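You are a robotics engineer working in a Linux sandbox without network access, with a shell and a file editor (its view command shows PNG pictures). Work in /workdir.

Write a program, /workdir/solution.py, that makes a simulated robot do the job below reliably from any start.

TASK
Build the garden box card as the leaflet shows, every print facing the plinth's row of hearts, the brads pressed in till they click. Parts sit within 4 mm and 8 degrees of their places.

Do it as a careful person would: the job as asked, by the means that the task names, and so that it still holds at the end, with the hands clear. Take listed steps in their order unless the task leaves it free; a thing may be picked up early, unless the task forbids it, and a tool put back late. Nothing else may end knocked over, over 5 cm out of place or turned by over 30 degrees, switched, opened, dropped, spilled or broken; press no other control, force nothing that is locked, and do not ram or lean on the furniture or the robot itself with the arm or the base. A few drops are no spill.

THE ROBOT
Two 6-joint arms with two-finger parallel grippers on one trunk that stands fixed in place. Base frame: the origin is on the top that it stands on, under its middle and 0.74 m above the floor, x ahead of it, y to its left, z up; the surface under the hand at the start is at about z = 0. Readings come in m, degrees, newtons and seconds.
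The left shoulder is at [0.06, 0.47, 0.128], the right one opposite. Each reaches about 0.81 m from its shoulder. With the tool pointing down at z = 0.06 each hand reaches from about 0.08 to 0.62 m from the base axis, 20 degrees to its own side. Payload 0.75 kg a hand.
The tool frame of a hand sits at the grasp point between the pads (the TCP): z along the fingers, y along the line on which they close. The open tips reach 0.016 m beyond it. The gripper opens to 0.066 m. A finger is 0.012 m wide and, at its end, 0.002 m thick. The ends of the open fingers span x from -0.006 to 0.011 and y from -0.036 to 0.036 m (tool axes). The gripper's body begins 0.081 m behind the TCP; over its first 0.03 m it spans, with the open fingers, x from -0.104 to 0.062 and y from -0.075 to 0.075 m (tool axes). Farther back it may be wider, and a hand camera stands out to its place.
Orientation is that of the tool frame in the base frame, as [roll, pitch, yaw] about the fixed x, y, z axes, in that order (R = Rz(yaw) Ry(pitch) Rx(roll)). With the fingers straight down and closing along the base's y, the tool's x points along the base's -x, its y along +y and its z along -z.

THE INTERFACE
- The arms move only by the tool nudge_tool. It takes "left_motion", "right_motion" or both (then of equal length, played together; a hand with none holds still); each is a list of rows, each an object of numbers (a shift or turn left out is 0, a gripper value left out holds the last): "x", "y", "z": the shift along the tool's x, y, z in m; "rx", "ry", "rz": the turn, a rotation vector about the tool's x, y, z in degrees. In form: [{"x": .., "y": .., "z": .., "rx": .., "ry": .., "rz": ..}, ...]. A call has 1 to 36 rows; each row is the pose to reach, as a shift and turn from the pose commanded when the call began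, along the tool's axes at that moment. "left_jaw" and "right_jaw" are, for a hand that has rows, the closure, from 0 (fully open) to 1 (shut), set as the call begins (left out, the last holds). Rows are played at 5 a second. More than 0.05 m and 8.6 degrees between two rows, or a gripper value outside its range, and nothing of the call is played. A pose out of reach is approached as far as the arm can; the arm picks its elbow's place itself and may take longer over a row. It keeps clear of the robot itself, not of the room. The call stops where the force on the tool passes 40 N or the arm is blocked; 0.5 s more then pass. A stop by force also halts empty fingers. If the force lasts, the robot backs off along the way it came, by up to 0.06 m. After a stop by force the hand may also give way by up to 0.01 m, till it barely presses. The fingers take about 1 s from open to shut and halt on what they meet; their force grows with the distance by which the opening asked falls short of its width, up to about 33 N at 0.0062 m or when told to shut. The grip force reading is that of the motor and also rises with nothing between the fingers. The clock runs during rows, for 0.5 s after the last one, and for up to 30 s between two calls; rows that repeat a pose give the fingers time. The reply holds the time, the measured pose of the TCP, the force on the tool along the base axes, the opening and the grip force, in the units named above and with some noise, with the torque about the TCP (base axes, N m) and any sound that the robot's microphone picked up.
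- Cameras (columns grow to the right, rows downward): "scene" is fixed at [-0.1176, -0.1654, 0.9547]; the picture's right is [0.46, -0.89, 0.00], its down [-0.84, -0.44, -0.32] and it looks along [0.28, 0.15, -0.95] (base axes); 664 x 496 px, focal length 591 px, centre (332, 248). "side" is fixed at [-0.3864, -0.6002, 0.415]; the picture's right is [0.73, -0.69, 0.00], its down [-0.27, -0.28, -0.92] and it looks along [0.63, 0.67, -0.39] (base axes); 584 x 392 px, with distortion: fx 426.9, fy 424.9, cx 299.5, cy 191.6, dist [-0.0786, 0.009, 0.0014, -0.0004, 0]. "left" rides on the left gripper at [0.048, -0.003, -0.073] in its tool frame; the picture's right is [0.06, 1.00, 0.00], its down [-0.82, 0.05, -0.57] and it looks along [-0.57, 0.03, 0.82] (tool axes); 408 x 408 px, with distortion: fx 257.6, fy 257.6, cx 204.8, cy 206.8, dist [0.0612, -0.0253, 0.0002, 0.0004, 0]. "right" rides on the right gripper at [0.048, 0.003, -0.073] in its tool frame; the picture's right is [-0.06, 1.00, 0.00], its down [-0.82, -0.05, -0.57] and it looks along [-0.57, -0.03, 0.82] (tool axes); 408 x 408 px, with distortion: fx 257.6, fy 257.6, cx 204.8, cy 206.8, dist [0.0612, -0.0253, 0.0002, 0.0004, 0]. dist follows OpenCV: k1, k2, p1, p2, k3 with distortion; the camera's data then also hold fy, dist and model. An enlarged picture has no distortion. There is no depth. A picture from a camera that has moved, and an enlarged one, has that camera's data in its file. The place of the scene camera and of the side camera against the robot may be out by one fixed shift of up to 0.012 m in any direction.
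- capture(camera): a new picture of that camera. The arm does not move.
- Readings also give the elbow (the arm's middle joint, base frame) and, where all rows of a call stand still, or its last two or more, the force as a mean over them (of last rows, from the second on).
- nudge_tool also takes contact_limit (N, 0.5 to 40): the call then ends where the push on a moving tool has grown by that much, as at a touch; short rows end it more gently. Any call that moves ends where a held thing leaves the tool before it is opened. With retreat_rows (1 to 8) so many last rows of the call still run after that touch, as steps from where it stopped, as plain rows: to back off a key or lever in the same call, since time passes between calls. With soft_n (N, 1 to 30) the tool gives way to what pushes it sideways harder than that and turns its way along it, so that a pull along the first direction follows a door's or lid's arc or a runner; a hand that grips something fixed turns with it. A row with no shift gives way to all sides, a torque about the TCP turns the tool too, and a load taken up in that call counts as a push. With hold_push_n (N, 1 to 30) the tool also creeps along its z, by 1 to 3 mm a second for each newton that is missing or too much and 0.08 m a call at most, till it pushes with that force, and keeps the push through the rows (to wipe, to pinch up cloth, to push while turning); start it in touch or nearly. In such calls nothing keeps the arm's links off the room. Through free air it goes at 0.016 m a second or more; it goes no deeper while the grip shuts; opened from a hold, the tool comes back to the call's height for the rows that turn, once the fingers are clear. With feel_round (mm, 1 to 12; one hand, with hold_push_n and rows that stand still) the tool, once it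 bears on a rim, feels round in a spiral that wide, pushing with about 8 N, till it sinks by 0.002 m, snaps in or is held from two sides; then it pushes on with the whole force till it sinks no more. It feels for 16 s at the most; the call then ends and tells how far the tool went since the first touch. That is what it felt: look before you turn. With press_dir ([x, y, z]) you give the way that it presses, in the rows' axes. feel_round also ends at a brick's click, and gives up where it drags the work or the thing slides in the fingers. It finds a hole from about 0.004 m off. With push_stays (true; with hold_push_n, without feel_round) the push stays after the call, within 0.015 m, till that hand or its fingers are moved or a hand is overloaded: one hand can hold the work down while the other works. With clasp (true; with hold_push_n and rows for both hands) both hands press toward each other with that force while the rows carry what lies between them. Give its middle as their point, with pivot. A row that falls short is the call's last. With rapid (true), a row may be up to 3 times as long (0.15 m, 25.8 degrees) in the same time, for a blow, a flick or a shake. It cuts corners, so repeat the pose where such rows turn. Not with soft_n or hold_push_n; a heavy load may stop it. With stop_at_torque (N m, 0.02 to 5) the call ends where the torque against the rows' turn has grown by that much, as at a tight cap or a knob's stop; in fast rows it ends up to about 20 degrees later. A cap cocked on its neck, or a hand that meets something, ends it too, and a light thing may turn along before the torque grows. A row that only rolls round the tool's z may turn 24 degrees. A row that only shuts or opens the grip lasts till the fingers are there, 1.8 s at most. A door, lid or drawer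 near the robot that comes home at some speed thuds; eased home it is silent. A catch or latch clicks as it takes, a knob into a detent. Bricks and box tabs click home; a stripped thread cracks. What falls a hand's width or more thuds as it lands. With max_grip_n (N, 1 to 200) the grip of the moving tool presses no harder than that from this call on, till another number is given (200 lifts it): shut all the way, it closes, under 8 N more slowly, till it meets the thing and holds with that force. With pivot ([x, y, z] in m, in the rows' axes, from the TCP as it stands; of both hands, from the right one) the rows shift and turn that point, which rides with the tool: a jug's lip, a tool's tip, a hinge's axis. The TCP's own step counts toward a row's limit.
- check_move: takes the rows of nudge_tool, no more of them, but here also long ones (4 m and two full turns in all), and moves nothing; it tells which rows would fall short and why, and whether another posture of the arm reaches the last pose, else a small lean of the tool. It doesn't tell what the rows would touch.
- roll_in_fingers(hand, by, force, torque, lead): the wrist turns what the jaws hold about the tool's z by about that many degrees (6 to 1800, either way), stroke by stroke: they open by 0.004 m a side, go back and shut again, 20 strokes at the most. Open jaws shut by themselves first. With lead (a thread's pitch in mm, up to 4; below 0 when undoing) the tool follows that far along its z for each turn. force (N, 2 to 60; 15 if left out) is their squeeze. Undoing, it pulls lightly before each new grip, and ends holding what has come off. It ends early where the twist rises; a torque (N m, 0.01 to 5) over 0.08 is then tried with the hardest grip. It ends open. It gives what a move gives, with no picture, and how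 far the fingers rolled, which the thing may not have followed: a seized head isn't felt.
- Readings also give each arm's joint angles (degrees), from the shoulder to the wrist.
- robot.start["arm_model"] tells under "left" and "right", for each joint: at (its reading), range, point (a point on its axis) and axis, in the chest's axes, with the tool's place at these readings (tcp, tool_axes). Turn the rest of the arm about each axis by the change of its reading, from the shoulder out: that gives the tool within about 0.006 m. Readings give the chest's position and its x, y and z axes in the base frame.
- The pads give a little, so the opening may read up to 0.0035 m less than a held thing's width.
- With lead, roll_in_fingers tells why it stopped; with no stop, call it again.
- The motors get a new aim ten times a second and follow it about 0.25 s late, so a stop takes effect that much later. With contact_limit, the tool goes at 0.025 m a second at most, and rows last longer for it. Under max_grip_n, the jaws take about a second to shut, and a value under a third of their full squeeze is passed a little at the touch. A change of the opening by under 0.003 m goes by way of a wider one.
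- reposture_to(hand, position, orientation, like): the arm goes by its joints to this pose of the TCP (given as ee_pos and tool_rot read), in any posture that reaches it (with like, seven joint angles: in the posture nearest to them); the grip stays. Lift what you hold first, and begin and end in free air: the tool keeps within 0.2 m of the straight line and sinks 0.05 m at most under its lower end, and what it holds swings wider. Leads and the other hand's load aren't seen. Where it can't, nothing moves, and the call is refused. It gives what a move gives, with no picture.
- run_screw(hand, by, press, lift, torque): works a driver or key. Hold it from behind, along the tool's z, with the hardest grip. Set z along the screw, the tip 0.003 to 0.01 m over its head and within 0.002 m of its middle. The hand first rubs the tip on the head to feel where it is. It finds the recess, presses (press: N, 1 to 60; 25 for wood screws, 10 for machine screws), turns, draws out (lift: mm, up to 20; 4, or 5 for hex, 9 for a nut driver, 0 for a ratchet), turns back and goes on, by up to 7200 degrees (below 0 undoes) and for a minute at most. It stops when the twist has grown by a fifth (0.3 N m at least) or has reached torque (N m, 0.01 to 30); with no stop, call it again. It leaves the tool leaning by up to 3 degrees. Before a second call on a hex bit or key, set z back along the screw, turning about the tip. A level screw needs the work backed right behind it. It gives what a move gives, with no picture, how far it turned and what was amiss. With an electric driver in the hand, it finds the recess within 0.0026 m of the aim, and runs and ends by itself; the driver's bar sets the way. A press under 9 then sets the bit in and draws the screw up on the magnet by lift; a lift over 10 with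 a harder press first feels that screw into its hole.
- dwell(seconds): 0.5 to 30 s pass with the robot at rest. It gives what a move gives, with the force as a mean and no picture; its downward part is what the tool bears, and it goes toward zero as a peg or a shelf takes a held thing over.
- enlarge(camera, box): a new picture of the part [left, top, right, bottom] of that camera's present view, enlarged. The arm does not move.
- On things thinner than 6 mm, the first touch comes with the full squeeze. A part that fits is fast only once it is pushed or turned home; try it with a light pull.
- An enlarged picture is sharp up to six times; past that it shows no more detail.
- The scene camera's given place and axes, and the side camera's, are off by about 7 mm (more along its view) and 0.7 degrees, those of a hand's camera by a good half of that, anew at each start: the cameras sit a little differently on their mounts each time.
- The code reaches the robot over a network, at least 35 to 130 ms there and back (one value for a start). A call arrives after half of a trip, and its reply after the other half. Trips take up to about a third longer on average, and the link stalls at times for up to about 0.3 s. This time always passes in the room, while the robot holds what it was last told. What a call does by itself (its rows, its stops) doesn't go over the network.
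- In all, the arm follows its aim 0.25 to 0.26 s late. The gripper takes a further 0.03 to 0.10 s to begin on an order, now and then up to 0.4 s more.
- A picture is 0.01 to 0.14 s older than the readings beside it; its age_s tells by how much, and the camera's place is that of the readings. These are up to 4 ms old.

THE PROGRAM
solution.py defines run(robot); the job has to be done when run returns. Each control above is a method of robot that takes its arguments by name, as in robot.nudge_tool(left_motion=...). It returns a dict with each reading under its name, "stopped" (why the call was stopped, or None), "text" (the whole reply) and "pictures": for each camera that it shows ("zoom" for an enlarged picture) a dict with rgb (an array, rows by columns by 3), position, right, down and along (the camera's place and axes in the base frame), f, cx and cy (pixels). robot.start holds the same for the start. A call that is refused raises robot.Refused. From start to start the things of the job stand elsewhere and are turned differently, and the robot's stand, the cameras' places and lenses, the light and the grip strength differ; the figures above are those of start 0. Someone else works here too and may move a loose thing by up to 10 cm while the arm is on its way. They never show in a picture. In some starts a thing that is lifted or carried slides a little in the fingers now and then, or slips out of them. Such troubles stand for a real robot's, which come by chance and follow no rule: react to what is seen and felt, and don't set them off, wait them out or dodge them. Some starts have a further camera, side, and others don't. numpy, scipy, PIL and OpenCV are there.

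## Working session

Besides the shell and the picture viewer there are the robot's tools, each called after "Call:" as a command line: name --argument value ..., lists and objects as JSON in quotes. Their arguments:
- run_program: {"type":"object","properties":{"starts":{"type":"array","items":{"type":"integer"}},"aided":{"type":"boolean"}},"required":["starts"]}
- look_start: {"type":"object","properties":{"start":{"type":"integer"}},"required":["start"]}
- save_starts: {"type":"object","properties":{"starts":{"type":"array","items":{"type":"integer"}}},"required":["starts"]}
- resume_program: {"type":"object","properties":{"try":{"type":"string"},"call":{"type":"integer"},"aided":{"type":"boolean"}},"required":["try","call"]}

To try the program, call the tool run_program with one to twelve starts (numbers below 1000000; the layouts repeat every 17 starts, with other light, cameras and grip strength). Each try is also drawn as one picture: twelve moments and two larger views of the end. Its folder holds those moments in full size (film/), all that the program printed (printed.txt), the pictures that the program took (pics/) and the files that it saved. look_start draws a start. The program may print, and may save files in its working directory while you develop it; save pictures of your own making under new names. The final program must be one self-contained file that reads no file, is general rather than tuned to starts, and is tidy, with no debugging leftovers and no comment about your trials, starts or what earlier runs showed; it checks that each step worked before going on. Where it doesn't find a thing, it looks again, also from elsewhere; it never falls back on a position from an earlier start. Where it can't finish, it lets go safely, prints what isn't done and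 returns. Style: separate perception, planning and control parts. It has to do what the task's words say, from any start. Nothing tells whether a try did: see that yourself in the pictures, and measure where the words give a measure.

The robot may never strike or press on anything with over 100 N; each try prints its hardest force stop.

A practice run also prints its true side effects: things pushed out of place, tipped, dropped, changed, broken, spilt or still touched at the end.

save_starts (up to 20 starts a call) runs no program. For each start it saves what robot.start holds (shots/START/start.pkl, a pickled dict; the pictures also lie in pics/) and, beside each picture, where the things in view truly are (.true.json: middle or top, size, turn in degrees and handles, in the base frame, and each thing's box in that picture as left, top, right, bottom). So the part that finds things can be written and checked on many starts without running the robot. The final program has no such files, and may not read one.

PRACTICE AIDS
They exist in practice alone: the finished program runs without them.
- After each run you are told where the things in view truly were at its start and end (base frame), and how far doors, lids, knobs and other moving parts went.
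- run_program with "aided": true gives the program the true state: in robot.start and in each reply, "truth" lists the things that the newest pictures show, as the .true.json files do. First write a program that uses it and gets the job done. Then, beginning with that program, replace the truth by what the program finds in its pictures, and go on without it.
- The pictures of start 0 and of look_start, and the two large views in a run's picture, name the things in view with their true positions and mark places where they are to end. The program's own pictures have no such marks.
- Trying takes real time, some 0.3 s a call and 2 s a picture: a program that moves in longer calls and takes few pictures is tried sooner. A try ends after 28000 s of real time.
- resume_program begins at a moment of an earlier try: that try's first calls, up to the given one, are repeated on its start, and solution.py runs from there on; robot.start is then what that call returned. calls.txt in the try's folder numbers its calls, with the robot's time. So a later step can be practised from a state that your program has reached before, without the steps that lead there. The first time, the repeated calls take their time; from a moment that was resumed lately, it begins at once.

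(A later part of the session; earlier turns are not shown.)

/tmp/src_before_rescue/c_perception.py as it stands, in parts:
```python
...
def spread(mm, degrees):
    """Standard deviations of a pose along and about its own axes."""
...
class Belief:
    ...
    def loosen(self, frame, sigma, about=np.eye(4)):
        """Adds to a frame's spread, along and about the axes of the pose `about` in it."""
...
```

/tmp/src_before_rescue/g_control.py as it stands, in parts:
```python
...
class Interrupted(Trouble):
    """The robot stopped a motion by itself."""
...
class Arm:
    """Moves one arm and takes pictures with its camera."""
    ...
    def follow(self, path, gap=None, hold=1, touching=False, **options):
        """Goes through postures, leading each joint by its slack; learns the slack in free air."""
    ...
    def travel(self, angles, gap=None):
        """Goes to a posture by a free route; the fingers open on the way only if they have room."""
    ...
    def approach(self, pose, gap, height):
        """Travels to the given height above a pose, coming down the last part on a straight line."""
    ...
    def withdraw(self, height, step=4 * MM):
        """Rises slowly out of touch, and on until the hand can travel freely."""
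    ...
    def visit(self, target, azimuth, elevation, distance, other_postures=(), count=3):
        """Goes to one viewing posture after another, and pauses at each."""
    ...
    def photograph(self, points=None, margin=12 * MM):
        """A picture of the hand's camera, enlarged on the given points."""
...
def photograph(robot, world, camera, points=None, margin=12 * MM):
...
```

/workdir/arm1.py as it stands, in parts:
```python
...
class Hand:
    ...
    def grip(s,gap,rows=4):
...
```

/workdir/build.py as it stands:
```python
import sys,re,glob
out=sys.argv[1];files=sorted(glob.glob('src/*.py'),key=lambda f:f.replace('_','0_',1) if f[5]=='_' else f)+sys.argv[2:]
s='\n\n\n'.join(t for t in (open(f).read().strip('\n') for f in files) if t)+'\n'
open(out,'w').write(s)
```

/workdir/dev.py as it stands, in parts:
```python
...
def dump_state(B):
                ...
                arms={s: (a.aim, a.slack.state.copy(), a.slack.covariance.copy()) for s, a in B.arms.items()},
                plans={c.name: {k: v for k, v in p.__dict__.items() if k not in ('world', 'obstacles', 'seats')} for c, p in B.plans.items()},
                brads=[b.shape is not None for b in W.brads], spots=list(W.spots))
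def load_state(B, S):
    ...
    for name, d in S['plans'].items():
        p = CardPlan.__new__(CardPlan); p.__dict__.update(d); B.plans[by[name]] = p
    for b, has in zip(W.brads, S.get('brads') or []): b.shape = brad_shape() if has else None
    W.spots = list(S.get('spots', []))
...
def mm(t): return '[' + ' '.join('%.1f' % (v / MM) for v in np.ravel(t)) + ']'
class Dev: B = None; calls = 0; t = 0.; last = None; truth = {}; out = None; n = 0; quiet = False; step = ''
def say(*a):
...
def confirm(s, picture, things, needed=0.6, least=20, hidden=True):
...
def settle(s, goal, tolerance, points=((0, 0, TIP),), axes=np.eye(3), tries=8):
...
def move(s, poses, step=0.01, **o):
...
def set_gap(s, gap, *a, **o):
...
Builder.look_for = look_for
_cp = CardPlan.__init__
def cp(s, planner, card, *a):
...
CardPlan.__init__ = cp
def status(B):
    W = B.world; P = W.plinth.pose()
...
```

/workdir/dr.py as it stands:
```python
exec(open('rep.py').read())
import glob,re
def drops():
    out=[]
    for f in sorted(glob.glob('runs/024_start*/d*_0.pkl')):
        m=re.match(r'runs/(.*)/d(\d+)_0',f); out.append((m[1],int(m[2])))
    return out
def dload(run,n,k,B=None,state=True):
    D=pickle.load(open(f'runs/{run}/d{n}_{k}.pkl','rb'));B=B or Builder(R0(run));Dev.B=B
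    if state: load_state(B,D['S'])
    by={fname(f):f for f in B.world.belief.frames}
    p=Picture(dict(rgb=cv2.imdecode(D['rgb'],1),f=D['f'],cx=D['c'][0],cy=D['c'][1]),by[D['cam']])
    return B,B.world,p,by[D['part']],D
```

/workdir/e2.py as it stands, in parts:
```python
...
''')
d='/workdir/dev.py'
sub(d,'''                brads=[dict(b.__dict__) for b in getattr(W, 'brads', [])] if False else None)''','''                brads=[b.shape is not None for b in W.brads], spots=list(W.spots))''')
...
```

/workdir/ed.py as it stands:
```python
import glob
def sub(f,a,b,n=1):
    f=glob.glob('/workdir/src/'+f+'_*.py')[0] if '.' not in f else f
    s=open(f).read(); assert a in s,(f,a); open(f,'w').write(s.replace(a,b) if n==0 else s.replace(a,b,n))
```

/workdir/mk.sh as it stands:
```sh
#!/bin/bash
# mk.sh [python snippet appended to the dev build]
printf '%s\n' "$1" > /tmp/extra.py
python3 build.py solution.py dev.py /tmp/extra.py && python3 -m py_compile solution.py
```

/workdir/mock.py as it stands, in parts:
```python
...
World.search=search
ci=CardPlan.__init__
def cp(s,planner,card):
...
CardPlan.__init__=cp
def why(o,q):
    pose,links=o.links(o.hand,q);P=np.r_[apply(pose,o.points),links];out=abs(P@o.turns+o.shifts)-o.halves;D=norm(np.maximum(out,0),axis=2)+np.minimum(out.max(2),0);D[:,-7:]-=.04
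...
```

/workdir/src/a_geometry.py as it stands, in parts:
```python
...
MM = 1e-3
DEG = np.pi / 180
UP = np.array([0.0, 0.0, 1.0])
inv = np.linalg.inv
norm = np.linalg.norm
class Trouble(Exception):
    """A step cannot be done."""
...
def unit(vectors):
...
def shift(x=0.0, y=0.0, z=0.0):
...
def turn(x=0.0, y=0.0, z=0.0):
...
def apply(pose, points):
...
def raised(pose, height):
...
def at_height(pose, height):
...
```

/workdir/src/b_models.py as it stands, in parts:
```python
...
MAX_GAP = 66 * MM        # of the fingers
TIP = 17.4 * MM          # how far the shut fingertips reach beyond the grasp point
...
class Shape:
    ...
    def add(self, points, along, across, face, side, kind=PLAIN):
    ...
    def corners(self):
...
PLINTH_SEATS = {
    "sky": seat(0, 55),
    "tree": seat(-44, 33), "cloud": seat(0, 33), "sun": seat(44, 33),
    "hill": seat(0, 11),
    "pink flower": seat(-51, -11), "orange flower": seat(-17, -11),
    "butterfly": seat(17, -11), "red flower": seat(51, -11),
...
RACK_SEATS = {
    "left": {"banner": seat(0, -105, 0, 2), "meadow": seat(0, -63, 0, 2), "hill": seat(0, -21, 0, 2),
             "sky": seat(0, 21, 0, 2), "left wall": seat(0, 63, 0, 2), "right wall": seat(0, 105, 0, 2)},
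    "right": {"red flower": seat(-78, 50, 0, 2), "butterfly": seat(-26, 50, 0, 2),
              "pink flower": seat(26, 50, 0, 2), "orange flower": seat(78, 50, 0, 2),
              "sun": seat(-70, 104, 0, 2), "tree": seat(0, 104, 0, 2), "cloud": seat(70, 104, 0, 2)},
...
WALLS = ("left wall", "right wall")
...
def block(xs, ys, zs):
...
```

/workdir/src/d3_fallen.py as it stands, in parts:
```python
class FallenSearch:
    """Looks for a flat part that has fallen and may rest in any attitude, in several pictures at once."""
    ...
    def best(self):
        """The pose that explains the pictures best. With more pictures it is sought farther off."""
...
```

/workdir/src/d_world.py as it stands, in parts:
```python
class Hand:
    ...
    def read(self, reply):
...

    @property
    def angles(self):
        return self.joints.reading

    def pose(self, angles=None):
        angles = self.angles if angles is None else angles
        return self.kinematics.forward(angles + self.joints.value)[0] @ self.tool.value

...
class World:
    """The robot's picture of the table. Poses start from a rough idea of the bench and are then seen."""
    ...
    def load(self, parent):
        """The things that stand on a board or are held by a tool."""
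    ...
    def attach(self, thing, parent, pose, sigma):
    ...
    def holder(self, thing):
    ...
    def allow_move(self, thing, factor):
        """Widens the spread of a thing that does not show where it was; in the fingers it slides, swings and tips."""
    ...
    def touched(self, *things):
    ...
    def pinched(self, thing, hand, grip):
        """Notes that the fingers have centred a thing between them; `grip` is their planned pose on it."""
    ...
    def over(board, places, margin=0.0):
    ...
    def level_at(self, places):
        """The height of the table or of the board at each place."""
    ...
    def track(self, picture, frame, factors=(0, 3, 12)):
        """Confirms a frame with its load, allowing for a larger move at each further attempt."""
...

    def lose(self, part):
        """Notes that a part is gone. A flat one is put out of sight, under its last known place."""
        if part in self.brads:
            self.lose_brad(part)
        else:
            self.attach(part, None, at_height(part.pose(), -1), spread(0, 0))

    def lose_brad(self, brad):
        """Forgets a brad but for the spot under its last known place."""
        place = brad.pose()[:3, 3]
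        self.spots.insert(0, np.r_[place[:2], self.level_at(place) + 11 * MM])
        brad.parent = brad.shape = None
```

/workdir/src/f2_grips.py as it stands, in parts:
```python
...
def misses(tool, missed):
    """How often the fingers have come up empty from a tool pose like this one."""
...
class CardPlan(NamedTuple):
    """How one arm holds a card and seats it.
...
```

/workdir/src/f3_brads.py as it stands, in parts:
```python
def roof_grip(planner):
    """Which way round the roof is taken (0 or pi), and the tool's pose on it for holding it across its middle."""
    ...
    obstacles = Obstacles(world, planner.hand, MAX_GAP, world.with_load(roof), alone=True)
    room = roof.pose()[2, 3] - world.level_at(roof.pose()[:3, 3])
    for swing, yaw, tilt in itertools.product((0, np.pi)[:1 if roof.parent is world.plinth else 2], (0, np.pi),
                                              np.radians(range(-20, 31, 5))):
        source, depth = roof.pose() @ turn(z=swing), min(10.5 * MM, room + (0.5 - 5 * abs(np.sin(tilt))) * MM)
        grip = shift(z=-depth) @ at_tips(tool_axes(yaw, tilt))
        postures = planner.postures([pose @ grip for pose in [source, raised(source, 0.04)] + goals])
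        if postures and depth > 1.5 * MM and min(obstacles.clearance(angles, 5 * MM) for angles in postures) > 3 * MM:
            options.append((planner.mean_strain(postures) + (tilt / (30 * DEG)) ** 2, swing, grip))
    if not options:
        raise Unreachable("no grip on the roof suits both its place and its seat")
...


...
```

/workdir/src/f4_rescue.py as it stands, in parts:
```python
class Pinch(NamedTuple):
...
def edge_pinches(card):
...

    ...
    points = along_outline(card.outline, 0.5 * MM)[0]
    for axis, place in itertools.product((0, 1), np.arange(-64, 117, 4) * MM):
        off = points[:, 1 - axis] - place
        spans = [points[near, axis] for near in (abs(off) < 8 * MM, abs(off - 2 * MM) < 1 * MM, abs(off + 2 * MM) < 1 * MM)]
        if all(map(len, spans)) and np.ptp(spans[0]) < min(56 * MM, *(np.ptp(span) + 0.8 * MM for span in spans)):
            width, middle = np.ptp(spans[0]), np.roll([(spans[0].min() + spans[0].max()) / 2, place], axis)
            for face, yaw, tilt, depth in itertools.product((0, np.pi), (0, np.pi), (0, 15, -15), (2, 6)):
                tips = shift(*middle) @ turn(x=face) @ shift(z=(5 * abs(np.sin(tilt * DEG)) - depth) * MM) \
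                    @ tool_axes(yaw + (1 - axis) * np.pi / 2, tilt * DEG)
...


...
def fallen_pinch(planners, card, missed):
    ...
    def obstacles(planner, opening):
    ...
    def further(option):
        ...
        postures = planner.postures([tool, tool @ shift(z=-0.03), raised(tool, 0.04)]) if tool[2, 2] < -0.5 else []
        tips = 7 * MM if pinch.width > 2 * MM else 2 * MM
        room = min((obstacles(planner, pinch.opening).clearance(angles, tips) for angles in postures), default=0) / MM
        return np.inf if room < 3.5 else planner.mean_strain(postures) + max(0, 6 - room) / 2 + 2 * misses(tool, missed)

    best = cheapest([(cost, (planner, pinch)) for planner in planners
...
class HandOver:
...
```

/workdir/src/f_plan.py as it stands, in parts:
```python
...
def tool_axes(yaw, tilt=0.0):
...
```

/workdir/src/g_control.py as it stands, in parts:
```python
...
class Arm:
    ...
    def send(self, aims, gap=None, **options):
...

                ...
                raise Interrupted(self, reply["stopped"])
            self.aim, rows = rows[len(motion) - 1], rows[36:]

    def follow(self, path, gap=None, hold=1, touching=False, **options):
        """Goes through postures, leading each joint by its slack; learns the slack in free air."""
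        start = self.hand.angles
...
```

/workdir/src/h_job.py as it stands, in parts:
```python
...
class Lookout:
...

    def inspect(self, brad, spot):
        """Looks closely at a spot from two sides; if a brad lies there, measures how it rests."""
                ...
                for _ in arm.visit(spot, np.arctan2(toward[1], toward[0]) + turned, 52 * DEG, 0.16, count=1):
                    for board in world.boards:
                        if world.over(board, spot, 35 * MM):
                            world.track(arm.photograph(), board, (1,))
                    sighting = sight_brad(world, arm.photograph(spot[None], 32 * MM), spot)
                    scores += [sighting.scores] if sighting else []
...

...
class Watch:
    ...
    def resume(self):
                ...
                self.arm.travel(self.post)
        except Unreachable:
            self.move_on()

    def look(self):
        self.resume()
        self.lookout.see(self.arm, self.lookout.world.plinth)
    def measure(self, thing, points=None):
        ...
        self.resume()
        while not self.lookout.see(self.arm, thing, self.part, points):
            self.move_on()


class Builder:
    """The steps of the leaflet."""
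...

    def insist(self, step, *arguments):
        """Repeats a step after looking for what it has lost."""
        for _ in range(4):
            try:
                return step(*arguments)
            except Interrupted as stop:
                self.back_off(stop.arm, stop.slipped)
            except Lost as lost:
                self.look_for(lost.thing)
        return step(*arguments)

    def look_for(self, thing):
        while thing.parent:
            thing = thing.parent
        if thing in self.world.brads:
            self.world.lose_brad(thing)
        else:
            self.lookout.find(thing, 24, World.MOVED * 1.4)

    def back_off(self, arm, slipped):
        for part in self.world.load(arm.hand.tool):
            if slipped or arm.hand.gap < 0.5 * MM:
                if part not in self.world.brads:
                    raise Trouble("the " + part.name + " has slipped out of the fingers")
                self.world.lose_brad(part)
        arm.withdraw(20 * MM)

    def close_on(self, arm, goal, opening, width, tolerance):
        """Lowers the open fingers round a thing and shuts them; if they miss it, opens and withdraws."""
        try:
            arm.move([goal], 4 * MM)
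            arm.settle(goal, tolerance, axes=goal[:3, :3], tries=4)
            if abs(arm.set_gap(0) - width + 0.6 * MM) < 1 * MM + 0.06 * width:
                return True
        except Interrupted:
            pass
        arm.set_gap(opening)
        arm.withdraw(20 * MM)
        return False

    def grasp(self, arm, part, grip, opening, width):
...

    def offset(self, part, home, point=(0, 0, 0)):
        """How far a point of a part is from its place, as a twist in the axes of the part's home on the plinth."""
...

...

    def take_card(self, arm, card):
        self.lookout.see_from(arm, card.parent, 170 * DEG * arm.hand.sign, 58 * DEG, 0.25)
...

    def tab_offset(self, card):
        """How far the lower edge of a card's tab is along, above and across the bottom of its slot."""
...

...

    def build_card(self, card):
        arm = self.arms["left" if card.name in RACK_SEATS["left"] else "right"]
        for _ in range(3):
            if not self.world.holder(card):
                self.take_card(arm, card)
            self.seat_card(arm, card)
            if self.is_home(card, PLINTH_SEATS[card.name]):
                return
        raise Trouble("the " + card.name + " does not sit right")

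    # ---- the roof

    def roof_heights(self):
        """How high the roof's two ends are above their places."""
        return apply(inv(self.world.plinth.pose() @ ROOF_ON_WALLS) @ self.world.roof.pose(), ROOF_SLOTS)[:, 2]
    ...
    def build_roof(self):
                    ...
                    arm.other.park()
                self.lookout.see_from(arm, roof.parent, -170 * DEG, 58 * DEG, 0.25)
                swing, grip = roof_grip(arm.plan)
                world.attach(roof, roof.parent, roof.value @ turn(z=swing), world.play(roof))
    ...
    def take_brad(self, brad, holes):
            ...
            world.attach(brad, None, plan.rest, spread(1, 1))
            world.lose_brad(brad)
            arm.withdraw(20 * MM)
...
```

```bash
cd /workdir && cat > /tmp/e7.py <<'EOF'
from ed import sub
sub('g','''        except Unreachable:
            self.other.park()
''','''        except Unreachable:
            if self.world.load(self.other.hand.tool):
                raise
            self.other.park()
''')
sub('g','''            self.aim, rows = rows[len(motion) - 1], rows[36:]
''','''            self.aim, rows = rows[len(motion) - 1], rows[36:]
            if self.hand.empty and self.world.load(self.hand.tool):
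                raise Interrupted(self, "the held thing has left the tool")
''')
sub('d','''    def pose(self, angles=None):
        angles = self.angles if''','''    @property
    def empty(self):
        return self.gap < 0.5 * MM

    def pose(self, angles=None):
        angles = self.angles if''')
sub('d','''    def lose(self, part):
        """Notes that a part is gone. A flat one is put out of sight, under its last known place."""
        if part in self.brads:
            self.lose_brad(part)
        else:
            self.attach(part, None, at_height(part.pose(), -1), spread(0, 0))

    def lose_brad(self, brad):
        """Forgets a brad but for the spot under its last known place."""
        place = brad.pose()[:3, 3]
        self.spots.insert(0, np.r_[place[:2], self.level_at(place) + 11 * MM])
        brad.parent = brad.shape = None
''','''    def lose(self, part):
        """Forgets how a part lies, but for the spot under its last known place."""
        place = part.pose()[:3, 3]
        self.attach(part, None, at_height(part.pose(), -1), spread(0, 0))
        if part in self.brads:
            self.spots.insert(0, np.r_[place[:2], self.level_at(place) + 11 * MM])
            part.shape = None

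    def turn_over(self, part):
        self.attach(part, None, part.pose() @ shift(z=part.shape.heights.sum()) @ turn(y=np.pi), spread(0.7, 1))
''')
sub('h','world.lose_brad(brad)','world.lose(brad)')
sub('h','''                    for board in world.boards:
                        if world.over(board, spot, 35 * MM):
                            world.track(arm.photograph(), board, (1,))
''','''                    self.see_boards_near(arm, spot)
''')
sub('h','''    def inspect(self, brad, spot):''','''    def see_boards_near(self, arm, place):
        for board in self.world.boards:
            if self.world.over(board, place, 35 * MM):
                self.world.track(arm.photograph(), board, (1,))

    def examine(self, part, pose):
        """Checks the pose of a fallen part from two sides, and finds out which of its faces is which."""
        world, middle = self.world, apply(pose, part.shape.corners().mean(0))
        for arm in self.free_arms(middle):
            arm.other.park()
            toward = unit((arm.hand.kinematics.points[1] - middle) * (1, 1, 0))
            x, y, _ = pose[:3, 2] * np.sign(pose[:3, 2] @ (toward + UP)) + 0.3 * toward
            world.attach(part, None, pose, spread(2, 3))
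            confirmed, face_known = 0, False
            for turned in np.radians([0, 60, -60, 150]):
                for _ in arm.visit(middle, np.arctan2(y, x) + turned, 50 * DEG, 0.19, count=1):
                    self.see_boards_near(arm, middle)
                    picture = arm.photograph(corners_of(part), 15 * MM)
                    if world.confirm(picture, [part], 0.72):
                        facing = part.pose()[:3, 2] @ unit(picture.camera.pose()[:3, 3] - middle)
                        if not face_known and abs(facing) > 0.4:
                            face_known = True
                            if (facing > 0) != (part is world.roof or shows_print(world, picture, part)):
                                world.turn_over(part)
                        elif confirmed and face_known:
                            return True
                        confirmed += 1
        world.lose(part)
        return False

    def find_fallen(self, part):
        """Looks for a card or the roof round its last known place, from ever more sides."""
        world, search = self.world, FallenSearch(self.world, part)
        world.lose(part)
        for picture in self.wide_pictures(search.place + block((-0.13, 0.13), (-0.13, 0.13), [0.01]), 0):
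            for board in world.boards:
                world.track(picture, board, (0,))
            search.add(picture)
            if len(search.views) > len(world.fixed_cameras) + 1 and self.examine(part, search.best()):
                return
        raise Trouble("the " + part.name + " cannot be found")

    def inspect(self, brad, spot):''')
sub('h','''        while not self.lookout.see(self.arm, thing, self.part, points):
            self.move_on()
''','''        while not self.lookout.see(self.arm, thing, self.part, points):
            if self.arm.other.hand.empty:
                raise Lost(self.part)
            self.move_on()
''')
s=open('/workdir/src/h_job.py').read()
a=s.index('    def insist(self'); b=s.index('    def offset(self, part')
s=s[:a]+'''    def insist(self, step, *arguments):
        """Repeats a step after looking for what it has lost."""
        for _ in range(6):
            try:
                return step(*arguments)
            except Interrupted as stop:
                self.back_off(stop.arm, stop.slipped)
            except Lost as lost:
                self.look_for(lost.thing)
        return step(*arguments)

    def look_for(self, thing):
        world, hand = self.world, self.world.holder(thing)
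        if hand and hand.empty:
            self.back_off(self.arms[hand.side], True)
        elif hand:
            world.allow_move(thing, 4)
        elif thing in world.boards:
            self.lookout.find(thing, 24, World.MOVED * 1.4)
        elif thing.parent:
            self.look_for(thing.parent)
        else:
            world.lose(thing)

    def back_off(self, arm, slipped):
        if slipped or arm.hand.empty:
            for part in self.world.load(arm.hand.tool):
                self.world.lose(part)
        arm.withdraw(20 * MM)

    def close_on(self, arm, goal, width):
        """Moves the open fingers round a thing and shuts them; tells whether they have got it."""
        with suppress(Interrupted):
            arm.move([goal], 4 * MM)
            arm.settle(goal, (1.2, 0.6, 1.2), axes=goal[:3, :3], tries=4)
            arm.set_gap(0)
        return abs(arm.hand.gap - width + 0.6 * MM) < 1 * MM + 0.06 * width

    def grasp(self, arm, part, grip, opening, width, way_back=UP):
        """Goes to a part against the direction `way_back`, with close looks at it on the way, and pinches it."""
        world = self.world
        bearer = part.parent if part.parent in world.boards else part

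        def before(distance):
            return shift(*way_back * distance) @ part.pose() @ grip

        arm.approach(before(0.03), opening, 0)
        self.lookout.see(arm, bearer)
        arm.move([before(19 * MM)])
        if bearer is part:
            self.lookout.see(arm, part)
        arm.settle(before(17 * MM), (2, 1, 2), axes=before(0)[:3, :3])
        if not self.close_on(arm, before(0), width):
            self.missed.append(before(0))
            arm.set_gap(opening)
            arm.move([before(0.03)], 4 * MM, touching=True)
            world.touched(bearer)
            raise Lost(bearer)
        self.origins[arm] = arm.hand.pose()
        world.pinched(part, arm.hand, grip)
        world.belief.loosen(bearer, World.SLID * (bearer is not part))

'''+s[b:]
a=s.index('    def take_card(self'); b=s.index('    def tab_offset(self')
s=s[:a]+'''    def take_card(self, card):
        arm = self.arms["left" if card.name in RACK_SEATS["left"] else "right"]
        self.lookout.see_from(arm, card.parent, 170 * DEG * arm.hand.sign, 58 * DEG, 0.25)
        self.plans[card] = card_plan(arm.plan, card)
        self.grasp(arm, card, self.plans[card].grip, CardPlan.OPEN, 2 * MM)
        arm.withdraw(18 * MM)

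    def pinch_card(self, arm, card, pinch):
        self.grasp(arm, card, pinch.grip, pinch.opening, pinch.width, -(card.pose() @ pinch.grip)[:3, 2])
        self.plans[card] = pinch.plan

    def pick_up(self, card):
        """Finds a card that has slipped out of the fingers and lifts it, unless it has fallen into its slot."""
        world, home = self.world, PLINTH_SEATS[card.name]
        self.lookout.find_fallen(card)
        if self.is_home(card, home):
            return world.attach(card, world.plinth, home, World.STANDING)
        side, pinch = fallen_pinch([arm.plan for arm in self.arms.values()], card, self.missed)
        arm = self.arms[side]
        arm.other.park()
        self.pinch_card(arm, card, pinch)
        arm.withdraw(30 * MM)
        world.track(arm.photograph(corners_of(card)), card)

    def hand_over(self, giver, card):
        """Passes a card that cannot be seated from its present grip to the other hand."""
        taker = giver.other
        taker.park()
        meeting = HandOver(giver.plan, taker.plan, card)
        giver.travel(meeting.posture)
        self.world.track(giver.photograph(corners_of(card)), card)
        self.pinch_card(taker, card, meeting.pinch)
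        giver.set_gap(giver.hand.gap + 10 * MM)
        giver.move([giver.hand.pose() @ shift(z=-0.04)], 5 * MM)
        giver.park()

'''+s[b:]
a=s.index('    def build_card(self'); b=s.index('    # ---- the roof')
s=s[:a]+'''    def build_card(self, card):
        for _ in range(8):
            hand = self.world.holder(card)
            if not hand:
                self.take_card(card) if card.parent else self.pick_up(card)
            elif self.plans[card]:
                self.seat_card(self.arms[hand.side], card)
            else:
                self.hand_over(self.arms[hand.side], card)
            if self.is_home(card, PLINTH_SEATS[card.name]):
                return
        raise Trouble("the " + card.name + " does not sit right")

'''+s[b:]
s=s.replace('''                self.lookout.see_from(arm, roof.parent, -170 * DEG, 58 * DEG, 0.25)
''','''                if roof.parent:
                    self.lookout.see_from(arm, roof.parent, -170 * DEG, 58 * DEG, 0.25)
                else:
                    self.lookout.find_fallen(roof)
''')
open('/workdir/src/h_job.py','w').write(s)
# dev
sub('/workdir/dev.py','''plans={c.name: {k: v for k, v in p.__dict__.items() if k not in ('world', 'obstacles', 'seats')} for c, p in B.plans.items()},''','''plans={c.name: p._asdict() for c, p in B.plans.items() if isinstance(p, tuple)},''')
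sub('/workdir/dev.py','''        p = CardPlan.__new__(CardPlan); p.__dict__.update(d); B.plans[by[name]] = p
''','''        if 'early' in d: B.plans[by[name]] = CardPlan(**d)
''')
s=open('/workdir/dev.py').read()
a=s.index('_cp = CardPlan.__init__'); b=s.index('def status(B)')
s=s[:a]+'''def gs(grip): return mm(apply(grip, (.003, 0, TIP))) + ' z' + str(grip[:3, 2].round(2)) + ' y' + str(grip[:3, 1].round(1))
_cp = card_plan
def card_plan(planner, card):
    t = time.time(); s = _cp(planner, card); say('  plan', card.name, planner.hand.side, gs(s.grip), 'early', s.early, '%.1fs' % (time.time() - t)); return s
_fp = fallen_pinch
def fallen_pinch(planners, card, missed):
    say('  fallen', card.name, mm(card.pose()[:3, 3]), 'up', card.pose()[:3, 1].round(2), 'normal', card.pose()[:3, 2].round(2), [(t['centre'], t['yaw'], t.get('tilt')) for t in Dev.truth if card.name.split()[0] in t['name']], mm(apply(card.pose(), card.shape.corners().mean(0))))
    t = time.time(); side, p = _fp(planners, card, missed); say('  pinch', side, gs(p.grip), mm(p.width), bool(p.plan), '%.1fs' % (time.time() - t)); return side, p
_ho = HandOver.__init__
def ho(s, *a):
    t = time.time(); _ho(s, *a); say('  handover to', s.taker.hand.side, gs(s.pinch.grip), bool(s.pinch.plan), np.degrees(s.posture).round(), '%.1fs' % (time.time() - t))
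HandOver.__init__ = ho
_sp = shows_print
def shows_print(*a):
    r = _sp(*a); say('  print', r); return r
_bo = Builder.back_off
def back_off(s, arm, slipped):
    say('BACKOFF', arm.side, slipped, [p.name for p in s.world.load(arm.hand.tool)]); _bo(s, arm, slipped)
Builder.back_off = back_off
'''+s[b:]
open('/workdir/dev.py','w').write(s)
s=open('/workdir/mock.py').read()
a=s.index('ci=CardPlan.__init__'); b=s.index('def why(')
s=s[:a]+'''ci=card_plan
def card_plan(planner,card):
    s=ci(planner,card)
    if V: U=turn(x=90*DEG)@s.grip@shift(3*MM,0,TIP);print('   ',card.name,(U[:3,3]/MM).round(),'tilt',np.degrees(np.arcsin(U[0,2])).round(),'cam',np.sign(U[0,0]),'early',s.early)
    return s
'''+s[b:]
open('/workdir/mock.py','w').write(s)
EOF
PYTHONPATH=. python3 /tmp/e7.py && ./mk.sh "" && python3 mock.py 9 v | grep -v view; grep "  plan" runs/022_start9/log.txt
```

```text
finding the things 9 8 0.6
calibrating the left arm 11 19 2.9
calibrating the right arm 12 26 2.3
turning the plinth 19 34 1.3
    sky [ 0. -0. 83.] tilt 0.0 cam -1.0 early 0
sky 26 38 7.0
    tree [ 0.  0. 70.] tilt -20.0 cam 1.0 early 0.004
tree 26 37 2.9
    cloud [ 0.  0. 76.] tilt -10.0 cam 1.0 early 0
cloud 26 35 1.9
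    sun [ 0.  0. 76.] tilt 0.0 cam 1.0 early 0
sun 26 34 2.1
    hill [16. -0. 39.] tilt 10.0 cam -1.0 early 0.008
hill 25 32 6.0
    pink flower [ 0.  0. 35.] tilt -20.0 cam 1.0 early 0
pink flower 27 39 2.2
    orange flower [ 0.  0. 41.] tilt -10.0 cam 1.0 early 0
orange flower 27 37 2.0
    butterfly [ 0.  0. 42.] tilt -10.0 cam 1.0 early 0
butterfly 27 37 2.1
    red flower [ 0.  0. 31.] tilt 0.0 cam 1.0 early 0
red flower 27 35 2.1
    meadow [48.  0. 13.] tilt -10.0 cam -1.0 early 0.004
meadow 27 36 6.4
    banner [0. 0. 7.] tilt -10.0 cam -1.0 early 0
banner 26 35 4.2
    left wall [ 0. -0. 95.] tilt 0.0 cam -1.0 early 0
left wall 27 38 4.0
    right wall [ 0. -0. 95.] tilt 0.0 cam -1.0 early 0
right wall 26 43 6.0
roof 27 38 2.4
    brad right 0 [ 303. -112.    8.] seat
brad 1 32 48 3.4
    brad right -20 [ 289. -244.    8.] seat
brad 2 32 46 5.1
    brad right 20 [ 317. -288.    8.] seat
brad 3 33 54 4.6
checking the card 6 13 1.4
clearing the hands 1 4 0.2
layout 9 525 158 767 73
  58   plan sky left [0.0 -0.0 91.0] tilt 0.0 early 0
  87   plan tree right [0.0 0.0 74.0] tilt -20.0 early 0.004
 119   plan cloud right [0.0 0.0 76.0] tilt -10.0 early 0
 153   plan sun right [0.0 -0.0 84.0] tilt -10.0 early 0
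 185   plan hill left [8.0 0.0 34.7] tilt 0.0 early 0.008
 213   plan pink flower right [0.0 -0.0 43.0] tilt -20.0 early 0
 250   plan orange flower right [0.0 0.0 49.0] tilt -10.0 early 0
 284   plan butterfly right [0.0 0.0 49.9] tilt -10.0 early 0
 320   plan red flower right [0.0 0.0 39.0] tilt 0.0 early 0
 350   plan meadow left [48.0 -0.0 16.8] tilt -10.0 early 0
 383   plan banner left [0.0 0.0 7.0] tilt -10.0 early 0
 413   plan left wall left [0.0 -0.0 103.0] tilt 0.0 early 0
 445   plan right wall left [0.0 -0.0 103.0] tilt 0.0 early 0
```

```bash
cd /workdir && cat > fs.py <<'EOF'
exec(open('dr.py').read())
sel=[int(a) for a in sys.argv[1:]]
for i,(run,n) in enumerate(drops()):
    if sel and i not in sel: continue
    Dev.out=open('/dev/null','w');f='/tmp/fallen%d.pkl'%i;B=None;F=None
    if not os.path.exists(f):
        for k in (0,2,3,4):
            B,W,p,part,D=dload(run,n,k,B)
            if F is None: part.value=D['was'];F=FallenSearch(W,part);W.lose(part)
            for b in W.boards: W.track(p,b,(0,))
            F.add(p)
        W.attach(part,None,F.best(),spread(2,3));W.confirm(p,[part],.3);pr=shows_print(W,p,part)
        if pr!=(part.pose()[:3,2]@(p.camera.pose()-part.pose())[:3,3]>0): W.turn_over(part)
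        pickle.dump(part.pose(),open(f,'wb'))
    B,W,p,part,D=dload(run,n,4,B);W.attach(part,None,pickle.load(open(f,'rb')),spread(1,1))
    for a in B.arms.values():
        a.hand.joints.reading=a.plan.solve(shift(0.24, 0.27 * a.hand.sign, 0.27) @ tool_axes(100 * DEG * a.hand.sign, 10 * DEG));a.hand.gap=MAX_GAP
    Dev.out=sys.stdout;Dev.calls=i
    try:
        if part is W.roof:
            if part.pose()[2,2]<0: W.turn_over(part)
            print(i,'roof',gs(roof_grip(B.arms['right'].plan)[1]));continue
        side,pinch=fallen_pinch([a.plan for a in B.arms.values()],part,[]);arm=B.arms[side]
        for _ in range(3):
            W.attach(part,arm.hand.tool,inv(pinch.grip),spread(1,1));arm.hand.gap=pinch.width
            if pinch.plan: break
            H=HandOver(arm.plan,arm.other.plan,part);arm.hand.gap=MAX_GAP;arm=arm.other;pinch=H.pinch
    except Trouble as e: print(i,'   FAILED',e)
EOF
export OMP_NUM_THREADS=1 OPENBLAS_NUM_THREADS=1; (timeout 560 python3 fs.py $(seq 0 13) > /tmp/fa.txt 2>&1 & timeout 560 python3 fs.py $(seq 14 27) > /tmp/fb.txt 2>&1; wait); cat /tmp/fa.txt /tmp/fb.txt | sed 's/  */ /g; s/\[\] .*//; s/-0\. /0 /g'
```

```text
 0 fallen sky [200.6 71.3 20.1] up [-1. -0.01 0 ] normal [ 0. 0. -1.] 
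0 FAILED the sky lies where it cannot be taken
 1 fallen sky [234.6 77.7 24.4] up [ 0.98 0.02 -0.21] normal [0.21 0.01 0.98] 
1 FAILED the sky lies where it cannot be taken
 2 fallen tree [199.9 84.7 19.9] up [-0.91 0.42 -0.01] normal [ 0.01 -0.01 -1. ] 
 2 pinch left [0.0 36.0 2.0] z[0. 0. 1.] y[ 1. 0. -0.] [10.0] False 1.0s
 2 handover to right [0.0 66.0 0.0] z[-0.34 -0.94 0. ] y[0. 0. 1.] True [ 61. -4. 102. 28. 45. -63.] 0.4s
 3 fallen tree [289.6 -221.1 23.0] up [ 0.98 0.06 -0.16] normal [ 0.17 -0.37 0.91] 
 3 pinch right [0.0 32.0 -6.0] z[0 0. -1.] y[-1. 0. 0.] [10.0] False 0.6s
 3 handover to left [0.0 74.0 0.0] z[ 0. -1. -0.] y[ 0. 0. -1.] True [ 63. 1. 97. 28. 46. -40.] 0.6s
 4 fallen cloud [297.4 -285.1 20.4] up [-0.98 -0.19 -0.01] normal [ 0.02 0 -1. ] 
 4 pinch right [0.0 -8.0 6.0] z[0 0. 1.] y[-1. 0 -0.] [12.0] False 0.9s
 4 handover to left [0.0 76.0 0.0] z[ 0. -1. -0.] y[ 0. 0. -1.] True [ 61. -1. 103. 32. 44. 135.] 0.6s
 5 fallen orange flower [197.2 -334.8 21.2] up [-0.98 0 0.18] normal [-0.18 0.07 -0.98] 
 5 pinch right [0.0 16.0 6.0] z[0 0. 1.] y[-1. 0 -0.] [7.0] False 0.8s
 5 handover to left [0.0 41.0 0.0] z[ 0. -1. -0.] y[ 0. 0. -1.] True [ 63. 2. 95. 28. 47. 140.] 0.5s
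 6 fallen cloud [243.5 -136.7 1.4] up [-1. 0.02 0. ] normal [0 0.02 -1. ] 
6 FAILED the cloud lies where it cannot be taken
 7 fallen butterfly [243.6 -135.6 -1.0] up [-1. 0.03 -0.01] normal [-0.01 -0.1 0.99] 
7 FAILED the butterfly lies where it cannot be taken
 8 fallen red flower [193.1 -96.1 2.5] up [ 0.91 -0.41 0.06] normal [-0.09 -0.05 0.99] 
 8 pinch right [0.0 40.0 -4.7] z[0 -0.26 -0.97] y[-1. 0. 0.] [27.0] False 1.4s
 8 handover to left [9.3 12.0 0.0] z[0. 1. 0.] y[0. 0. 1.] False [ 61. -1. 102. 40. 38. 134.] 1.1s
 8 handover to right [0.0 31.0 0.0] z[-0.5 -0.87 0. ] y[0. 0. 1.] True [ 50. -8. 106. 73. 40. -87.] 1.3s
 9 fallen meadow [95.2 169.7 27.0] up [ 0.08 -0.44 0.9 ] normal [ 1. 0.03 -0.07] 
 9 pinch left [16.0 7.0 0.0] z[-0.17 -0.98 0. ] y[0. 0. 1.] [2.0] True 6.7s
 10 fallen tree [266.6 -39.2 6.9] up [-0.99 0.1 0.09] normal [-0.02 0.51 -0.86] 
 10 pinch right [0.0 36.0 2.0] z[0. 0. 1.] y[ 1. 0. -0.] [10.0] False 1.4s
 10 handover to left [0.0 74.0 0.0] z[ 0. -1. -0.] y[ 0. 0. -1.] True [ 64. 1. 96. 24. 46. -42.] 0.8s
 11 fallen cloud [256.5 -124.5 1.7] up [-1. -0.03 -0.02] normal [ 0.02 0. -1. ] 
 11 pinch right [0.0 16.0 2.0] z[0 0. 1.] y[-1. 0 -0.] [7.0] False 1.2s
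 11 handover to left [0.0 76.0 0.0] z[ 0. -1. -0.] y[ 0. 0. -1.] True [ 64. 0 100. 26. 44. 136.] 0.5s
 12 fallen butterfly [121.2 16.5 21.1] up [-0.42 0.86 -0.28] normal [ 0.12 -0.25 -0.96] 
 12 pinch left [0.0 -8.0 4.7] z[0 0.26 0.97] y[-1. 0 -0.] [12.0] False 1.4s
 12 handover to right [0.0 41.9 0.0] z[-0.17 -0.98 0. ] y[0. 0. 1.] True [ 66. -14. 108. 31. 41. 131.] 0.5s
 13 fallen banner [90.5 126.1 4.2] up [-0.84 -0.54 0.06] normal [-0.04 -0.05 -1. ] 
 13 pinch left [-40.0 9.0 6.0] z[0. 0. 1.] y[ 0. -1. 0.] [18.0] False 5.5s
 13 handover to right [16.0 7.0 0.0] z[-0.17 -0.98 0. ] y[0. 0. 1.] True [ 74. -10. 97. 16. 50. 59.] 3.4s
 14 fallen sky [197.6 194.7 28.1] up [-0.83 0.14 0.54] normal [-0.53 0.08 -0.84] 
 14 pinch left [0.0 83.0 0.0] z[ 0. -1. -0.] y[ 0. 0. -1.] [2.0] True 6.3s
 15 fallen butterfly [149.6 28.4 30.1] up [-0.9 0.08 -0.43] normal [ 0.42 -0.07 -0.9 ] 
 15 pinch left [0.0 -8.0 6.0] z[0 0. 1.] y[-1. 0 -0.] [12.0] False 0.7s
 15 handover to right [0.0 41.9 0.0] z[-0.17 -0.98 0. ] y[0. 0. 1.] True [ 58. -6. 106. 34. 44. 125.] 0.5s
 16 fallen red flower [183.0 -100.7 4.4] up [-1. -0.02 0. ] normal [0 0.08 -1. ] 
 16 pinch right [0.0 -8.0 6.0] z[0 0. 1.] y[-1. 0 -0.] [12.0] False 0.6s
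 16 handover to left [0.0 31.0 0.0] z[ 0. -1. -0.] y[ 0. 0. -1.] True [ 63. 1. 97. 28. 44. 136.] 0.4s
 17 fallen meadow [94.0 154.3 25.1] up [ 0.17 -0.39 0.91] normal [ 0.99 0.1 -0.14] 
 17 pinch right [32.0 7.0 0.0] z[ 0.17 -0.98 0. ] y[0. 0. 1.] [2.0] True 5.7s
 18 fallen cloud [271.9 -122.6 15.6] up [0 1. 0.07] normal [-1. 0 -0.01] 
 18 pinch right [-8.5 23.6 0.0] z[-1. 0. 0.] y[ 0. 0. -1.] [2.0] False 0.8s
 18 handover to left [0.0 76.0 0.0] z[ 0. -1. -0.] y[ 0. 0. -1.] True [ 65. 1. 98. 23. 43. 138.] 0.6s
 19 fallen pink flower [272.5 -112.1 13.8] up [-0.02 0.98 0.19] normal [-0.99 0.02 -0.16] 
 19 pinch right [-6.0 -5.9 0.0] z[-1. 0. 0.] y[0. 0. 1.] [2.0] False 1.3s
 19 handover to left [0.0 35.0 0.0] z[ 0. -1. -0.] y[ 0. 0. -1.] True [ 65. 2. 96. 22. 45. -41.] 0.9s
 20 fallen red flower [271.4 -82.6 21.4] up [ 0.01 -0.99 -0.1 ] normal [-0.96 0.01 -0.27] 
 20 pinch right [1.6 -3.9 0.0] z[ 0.93 -0.36 0. ] y[0. 0. 1.] [2.0] False 1.0s
 20 handover to left [0.0 31.0 0.0] z[ 0. -1. -0.] y[ 0. 0. -1.] True [ 86. 2. 103. -64. 42. -135.] 0.7s
 21 fallen banner [99.7 117.3 3.8] up [ 1. -0.02 0.03] normal [-0.03 -0.03 1. ] 
 21 pinch left [-48.0 9.0 -6.0] z[ 0. 0. -1.] y[0. 1. 0.] [18.0] False 4.9s
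 21 handover to right [8.0 7.0 0.0] z[-0.17 -0.98 0. ] y[0. 0. 1.] True [ 60. -1. 97. 28. 46. -126.] 3.5s
22 FAILED no grip on the roof suits both its place and its seat
 23 fallen sky [239.1 79.1 23.5] up [ 0.98 -0.04 -0.2 ] normal [0.2 0. 0.98] 
23 FAILED the sky lies where it cannot be taken
 24 fallen tree [245.2 -268.6 17.2] up [-0.04 0.01 1. ] normal [-1. -0.01 -0.04] 
 24 pinch right [0.0 66.0 0.0] z[-0.34 -0.94 0. ] y[0. 0. 1.] [2.0] True 0.6s
 25 fallen red flower [199.7 -57.7 2.2] up [ 1. 0 0.05] normal [-0.06 0 1. ] 
 25 pinch left [0.0 -8.0 -2.0] z[ 0. 0 -1.] y[ 1. 0 0.] [12.0] False 0.7s
 25 handover to right [0.0 31.0 0.0] z[ 0. -1. 0.] y[0. 0. 1.] True [ 61. -6. 104. 28. 44. 139.] 0.5s
 26 fallen meadow [102.4 141.3 22.5] up [ 0.11 -0.32 0.94] normal [-0.99 0 0.11] 
 26 pinch left [-40.0 12.9 0.0] z[ 0.17 -0.98 0 ] y[ 0. 0. -1.] [2.0] True 6.8s
 27 fallen left wall [181.3 153.5 20.8] up [ 0.16 0.99 -0.01] normal [0 0.01 1. ] 
27 FAILED the left wall lies where it cannot be taken
```

```bash
cd /workdir && cat > /tmp/t.py <<'EOF'
exec(open('dr.py').read())
def why(o,q,tips):
    pose,links=o.links(o.hand,q);P=apply(pose,o.points)+tips*(o.points[:,2:]>-.01)*UP;out=abs(P@o.turns+o.shifts)-o.halves;D=norm(np.maximum(out,0),axis=2)+np.minimum(out.max(2),0)
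    b,p=np.unravel_index(D.argmin(),D.shape)
    return f'box {(o.halves[b,0]*2e3).round()} at {mm(P[p])} tool {mm(o.points[p])}'
for i in (6,27):
    run,n=drops()[i];B,W,p,part,D=dload(run,n,4);W.attach(part,None,pickle.load(open('/tmp/fallen%d.pkl'%i,'rb')),spread(1,1));res=[]
    for a in B.arms.values():
        for c,pinch in edge_pinches(part.shape):
            tool=part.pose()@pinch.grip
            if tool[2,2]>-.5: continue
            q=a.plan.postures([tool])
            if q: o=Obstacles(W,a.hand,pinch.opening,[part],alone=True);res.append((o.clearance(q[0],.007),a.side,gs(pinch.grip),why(o,q[0],.007)))
    print(i,len(res),W.spots)
    for r in sorted(res)[::-1][:8]: print(mm(r[0]),*r[1:])
EOF
python3 /tmp/t.py
```

```text
6 144 [array([ 0.19959816, -0.11677557,  0.011     ]), array([ 0.30187529, -0.19513694,  0.011     ]), array([ 0.19889261, -0.42498611,  0.011     ])]
[2.5] right [0.0 24.0 0.7] z[-0.    0.26  0.97] y[-1. -0. -0.] box [ 34. 111.   2.] at [249.2 -174.0 80.8] tool [-5.5 -35.5 -68.6]
[2.4] right [0.0 20.0 2.0] z[-0.  0.  1.] y[-1. -0. -0.] box [ 34. 111.   2.] at [247.0 -173.3 48.7] tool [-21.3 -35.5 -32.6]
[2.3] right [0.0 16.0 0.7] z[0.   0.26 0.97] y[ 1.  0. -0.] box [ 34. 111.   2.] at [245.3 -173.5 59.2] tool [5.6 35.5 -44.6]
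[2.3] right [0.0 24.0 0.7] z[0.   0.26 0.97] y[ 1.  0. -0.] box [ 34. 111.   2.] at [248.0 -173.5 56.3] tool [16.7 35.5 -44.6]
[2.2] right [0.0 20.0 0.7] z[-0.    0.26  0.97] y[-1. -0. -0.] box [ 34. 111.   2.] at [247.0 -173.5 57.7] tool [-5.5 -35.5 -44.6]
[2.0] right [0.0 20.0 6.0] z[-0.  0.  1.] y[-1. -0. -0.] box [22. 22. 22.] at [212.1 -126.3 23.4] tool [14.6 10.0 -3.3]
[1.9] right [0.0 24.0 4.7] z[0.   0.26 0.97] y[ 1.  0. -0.] box [216. 264.  18.] at [234.7 -156.8 19.8] tool [13.9 20.0 -2.6]
[1.9] right [0.0 16.0 4.7] z[0.   0.26 0.97] y[ 1.  0. -0.] box [216. 264.  18.] at [242.7 -157.0 19.8] tool [13.9 20.0 -2.6]
27 0 [array([ 0.21830046, -0.11450416,  0.011     ]), array([ 0.31897492, -0.32283141,  0.011     ]), array([ 0.21203923, -0.39414664,  0.011     ])]
```

```bash
cd /workdir && cat > /tmp/e8.py <<'EOF'
from ed import sub
sub('f4','''    for axis, place in itertools.product((0, 1), np.arange(-64, 117, 4) * MM):
        off = points[:, 1 - axis] - place
        spans = [points[near, axis] for near in (abs(off) < 8 * MM, abs(off - 2 * MM) < 1 * MM, abs(off + 2 * MM) < 1 * MM)]
        if all(map(len, spans)) and np.ptp(spans[0]) < min(56 * MM, *(np.ptp(span) + 0.8 * MM for span in spans)):
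            width, middle = np.ptp(spans[0]), np.roll([(spans[0].min() + spans[0].max()) / 2, place], axis)
            for face, yaw, tilt, depth in itertools.product((0, np.pi), (0, np.pi), (0, 15, -15), (2, 6)):
''','''    for axis, place in itertools.product((0, 1), np.arange(-65, 117, 4) * MM):
        off = (points[:, 1 - axis] - place) / MM
        span = points[abs(off) < 6, axis]
        widths = [np.ptp(points[near, axis]) for near in (abs(off - k) < 1 for k in (-4, -2, 0, 2, 4)) if near.any()]
        if len(widths) > 2 and sorted(widths)[-2] + 0.8 * MM > np.ptp(span) < 56 * MM:
            width, middle = np.ptp(span), np.roll([(span.min() + span.max()) / 2, place], axis)
            for face, yaw, tilt, depth in itertools.product((0, np.pi), (0, np.pi), (0, 12, -12, 25, -25), (2, 6)):
''')
sub('f4','''        tips = 7 * MM if''','''        tips = 6 * MM if''')
sub('f4','''        return np.inf if room < 3.5 else planner.mean_strain(postures) + max(0, 6 - room) / 2 + 2 * misses(tool, missed)
''','''        return np.inf if room < 1.2 else planner.mean_strain(postures) + max(0, 5 - room) + 2 * misses(tool, missed)
''')
sub('f3','''    room = roof.pose()[2, 3] - world.level_at(roof.pose()[:3, 3])
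    for swing, yaw, tilt in itertools.product((0, np.pi)[:1 if roof.parent is world.plinth else 2], (0, np.pi),
                                              np.radians(range(-20, 31, 5))):
        source, depth = roof.pose() @ turn(z=swing), min(10.5 * MM, room + (0.5 - 5 * abs(np.sin(tilt))) * MM)
        grip = shift(z=-depth) @ at_tips(tool_axes(yaw, tilt))
        postures = planner.postures([pose @ grip for pose in [source, raised(source, 0.04)] + goals])
        if postures and depth > 1.5 * MM and min(obstacles.clearance(angles, 5 * MM) for angles in postures) > 3 * MM:
            options.append((planner.mean_strain(postures) + (tilt / (30 * DEG)) ** 2, swing, grip))
''','''    for swing, yaw, tilt, depth in itertools.product((0, np.pi)[:1 if roof.parent is world.plinth else 2], (0, np.pi),
                                                     np.radians(range(-20, 31, 5)), (10.5, 6.5, 3.5)):
        source, grip = roof.pose() @ turn(z=swing), shift(z=-depth * MM) @ at_tips(tool_axes(yaw, tilt))
        postures = planner.postures([pose @ grip for pose in [source, raised(source, 0.04)] + goals])
        if postures and min(obstacles.clearance(angles, 5 * MM) for angles in postures) > 3 * MM:
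            options.append((planner.mean_strain(postures) + (tilt / (30 * DEG)) ** 2 - depth, swing, grip))
''')
sub('d','''    def turn_over(self, part):''','''    def lay_flat(self, part):
        """If a fallen part seems to lie level on the table or a board, takes that to be exactly so."""
        pose, points = part.pose(), apply(part.pose(), part.shape.rows[:, :3])
        middle = apply(pose, part.shape.corners().mean(0))
        height = self.level_at(middle) + np.ptp(part.shape.heights) / 2
        if abs(points[:, 2] - height).max() < 3.5 * MM:
            levelling = turn(*np.cross(pose[:3, 2], UP) * np.sign(pose[2, 2]))
            self.attach(part, None, shift(*middle[:2], height) @ levelling @ shift(*-middle) @ pose,
                        spread((0.7, 0.7, 0.3), (0.3, 0.3, 1)))

    def turn_over(self, part):''')
sub('h','''self.examine(part, search.best()):
                return
''','''self.examine(part, search.best()):
                return world.lay_flat(part)
''')
EOF
PYTHONPATH=. python3 /tmp/e8.py; python3 fs.py 6 22 27 8 13 | sed 's/  */ /g; s/\[\] .*//; s/-0\. /0 /g'
cat > drill3.txt <<'EOF'
import random
RND=random.Random(int(time.time()*1000)+os.getpid())
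Dev.drop=False
_travel=Arm.travel
def travel(s,angles,gap=None):
    load=s.world.load(s.hand.tool)
    if Dev.drop and load:
        Dev.drop=False; path=s.plan.route(angles,s.hand.gap); k=RND.randrange(0,len(path))
        if k: s.follow(path[:k],hold=0,touching=True)
        s.follow(path[k:k+2],s.hand.gap+6*MM,hold=1,touching=True); say('DROPPED',load[0].name,k,len(path),mm(load[0].pose()[:3,3]))
        raise Interrupted(s,'the held thing left the tool')
    _travel(s,angles,gap)
Arm.travel=travel
def STEPS(B):
    W=B.world
    def maybe(name,step,p):
        Dev.drop=planned=RND.random()<p
        try:
            step()
            if planned: print('recovered',name)
        except Trouble as e:
            say(traceback.format_exc()); print('NOT recovered' if planned else 'FAILED',name,e); B.let_go()
            if name not in W.cards or name in WALLS: raise
    for name,step in B.steps():
        p=P_DROP.get(name,P_DROP.get('card') if name in W.cards else P_DROP.get('brad') if 'brad' in name else 0)
        yield name,(lambda name=name,step=step,p=p:maybe(name,step,p))
        if name==LAST: return
EOF
./mk.sh "$(cat drill3.txt)
P_DROP={'card':.5,'sky':0,'left wall':0,'right wall':0}; LAST='banner'"
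```

```text
 6 fallen cloud [243.5 -136.7 1.4] up [-1. 0.02 0. ] normal [0 0.02 -1. ] 
 6 pinch right [0.0 19.0 6.0] z[0 0. 1.] y[-1. 0 -0.] [7.0] False 3.9s
 6 handover to left [0.0 80.0 0.0] z[ 0. -1. -0.] y[ 0. 0. -1.] True [ 53. 13. 84. 45. 70. 109.] 0.5s
 8 fallen red flower [193.1 -96.1 2.5] up [ 0.91 -0.41 0.06] normal [-0.09 -0.05 0.99] 
 8 pinch right [0.0 -13.0 -2.0] z[ 0. 0 -1.] y[ 1. 0 0.] [12.0] False 0.9s
 8 handover to left [0.0 31.0 0.0] z[ 0. -1. -0.] y[ 0. 0. -1.] True [ 60. -2. 113. 78. 28. 97.] 0.5s
 13 fallen banner [90.5 126.1 4.2] up [-0.84 -0.54 0.06] normal [-0.04 -0.05 -1. ] 
 13 pinch left [-41.0 9.0 2.0] z[0. 0. 1.] y[ 0. -1. 0.] [18.0] False 5.7s
 13 handover to right [8.0 7.0 0.0] z[-0.17 -0.98 0. ] y[0. 0. 1.] True [ 73. -10. 97. 16. 50. 59.] 2.7s
22 roof [0.0 0.0 -6.5] z[-0.26 0 -0.97] y[ 0. -1. 0.]
 27 fallen left wall [181.3 153.5 20.8] up [ 0.16 0.99 -0.01] normal [0 0.01 1. ] 
27 FAILED the left wall lies where it cannot be taken
```

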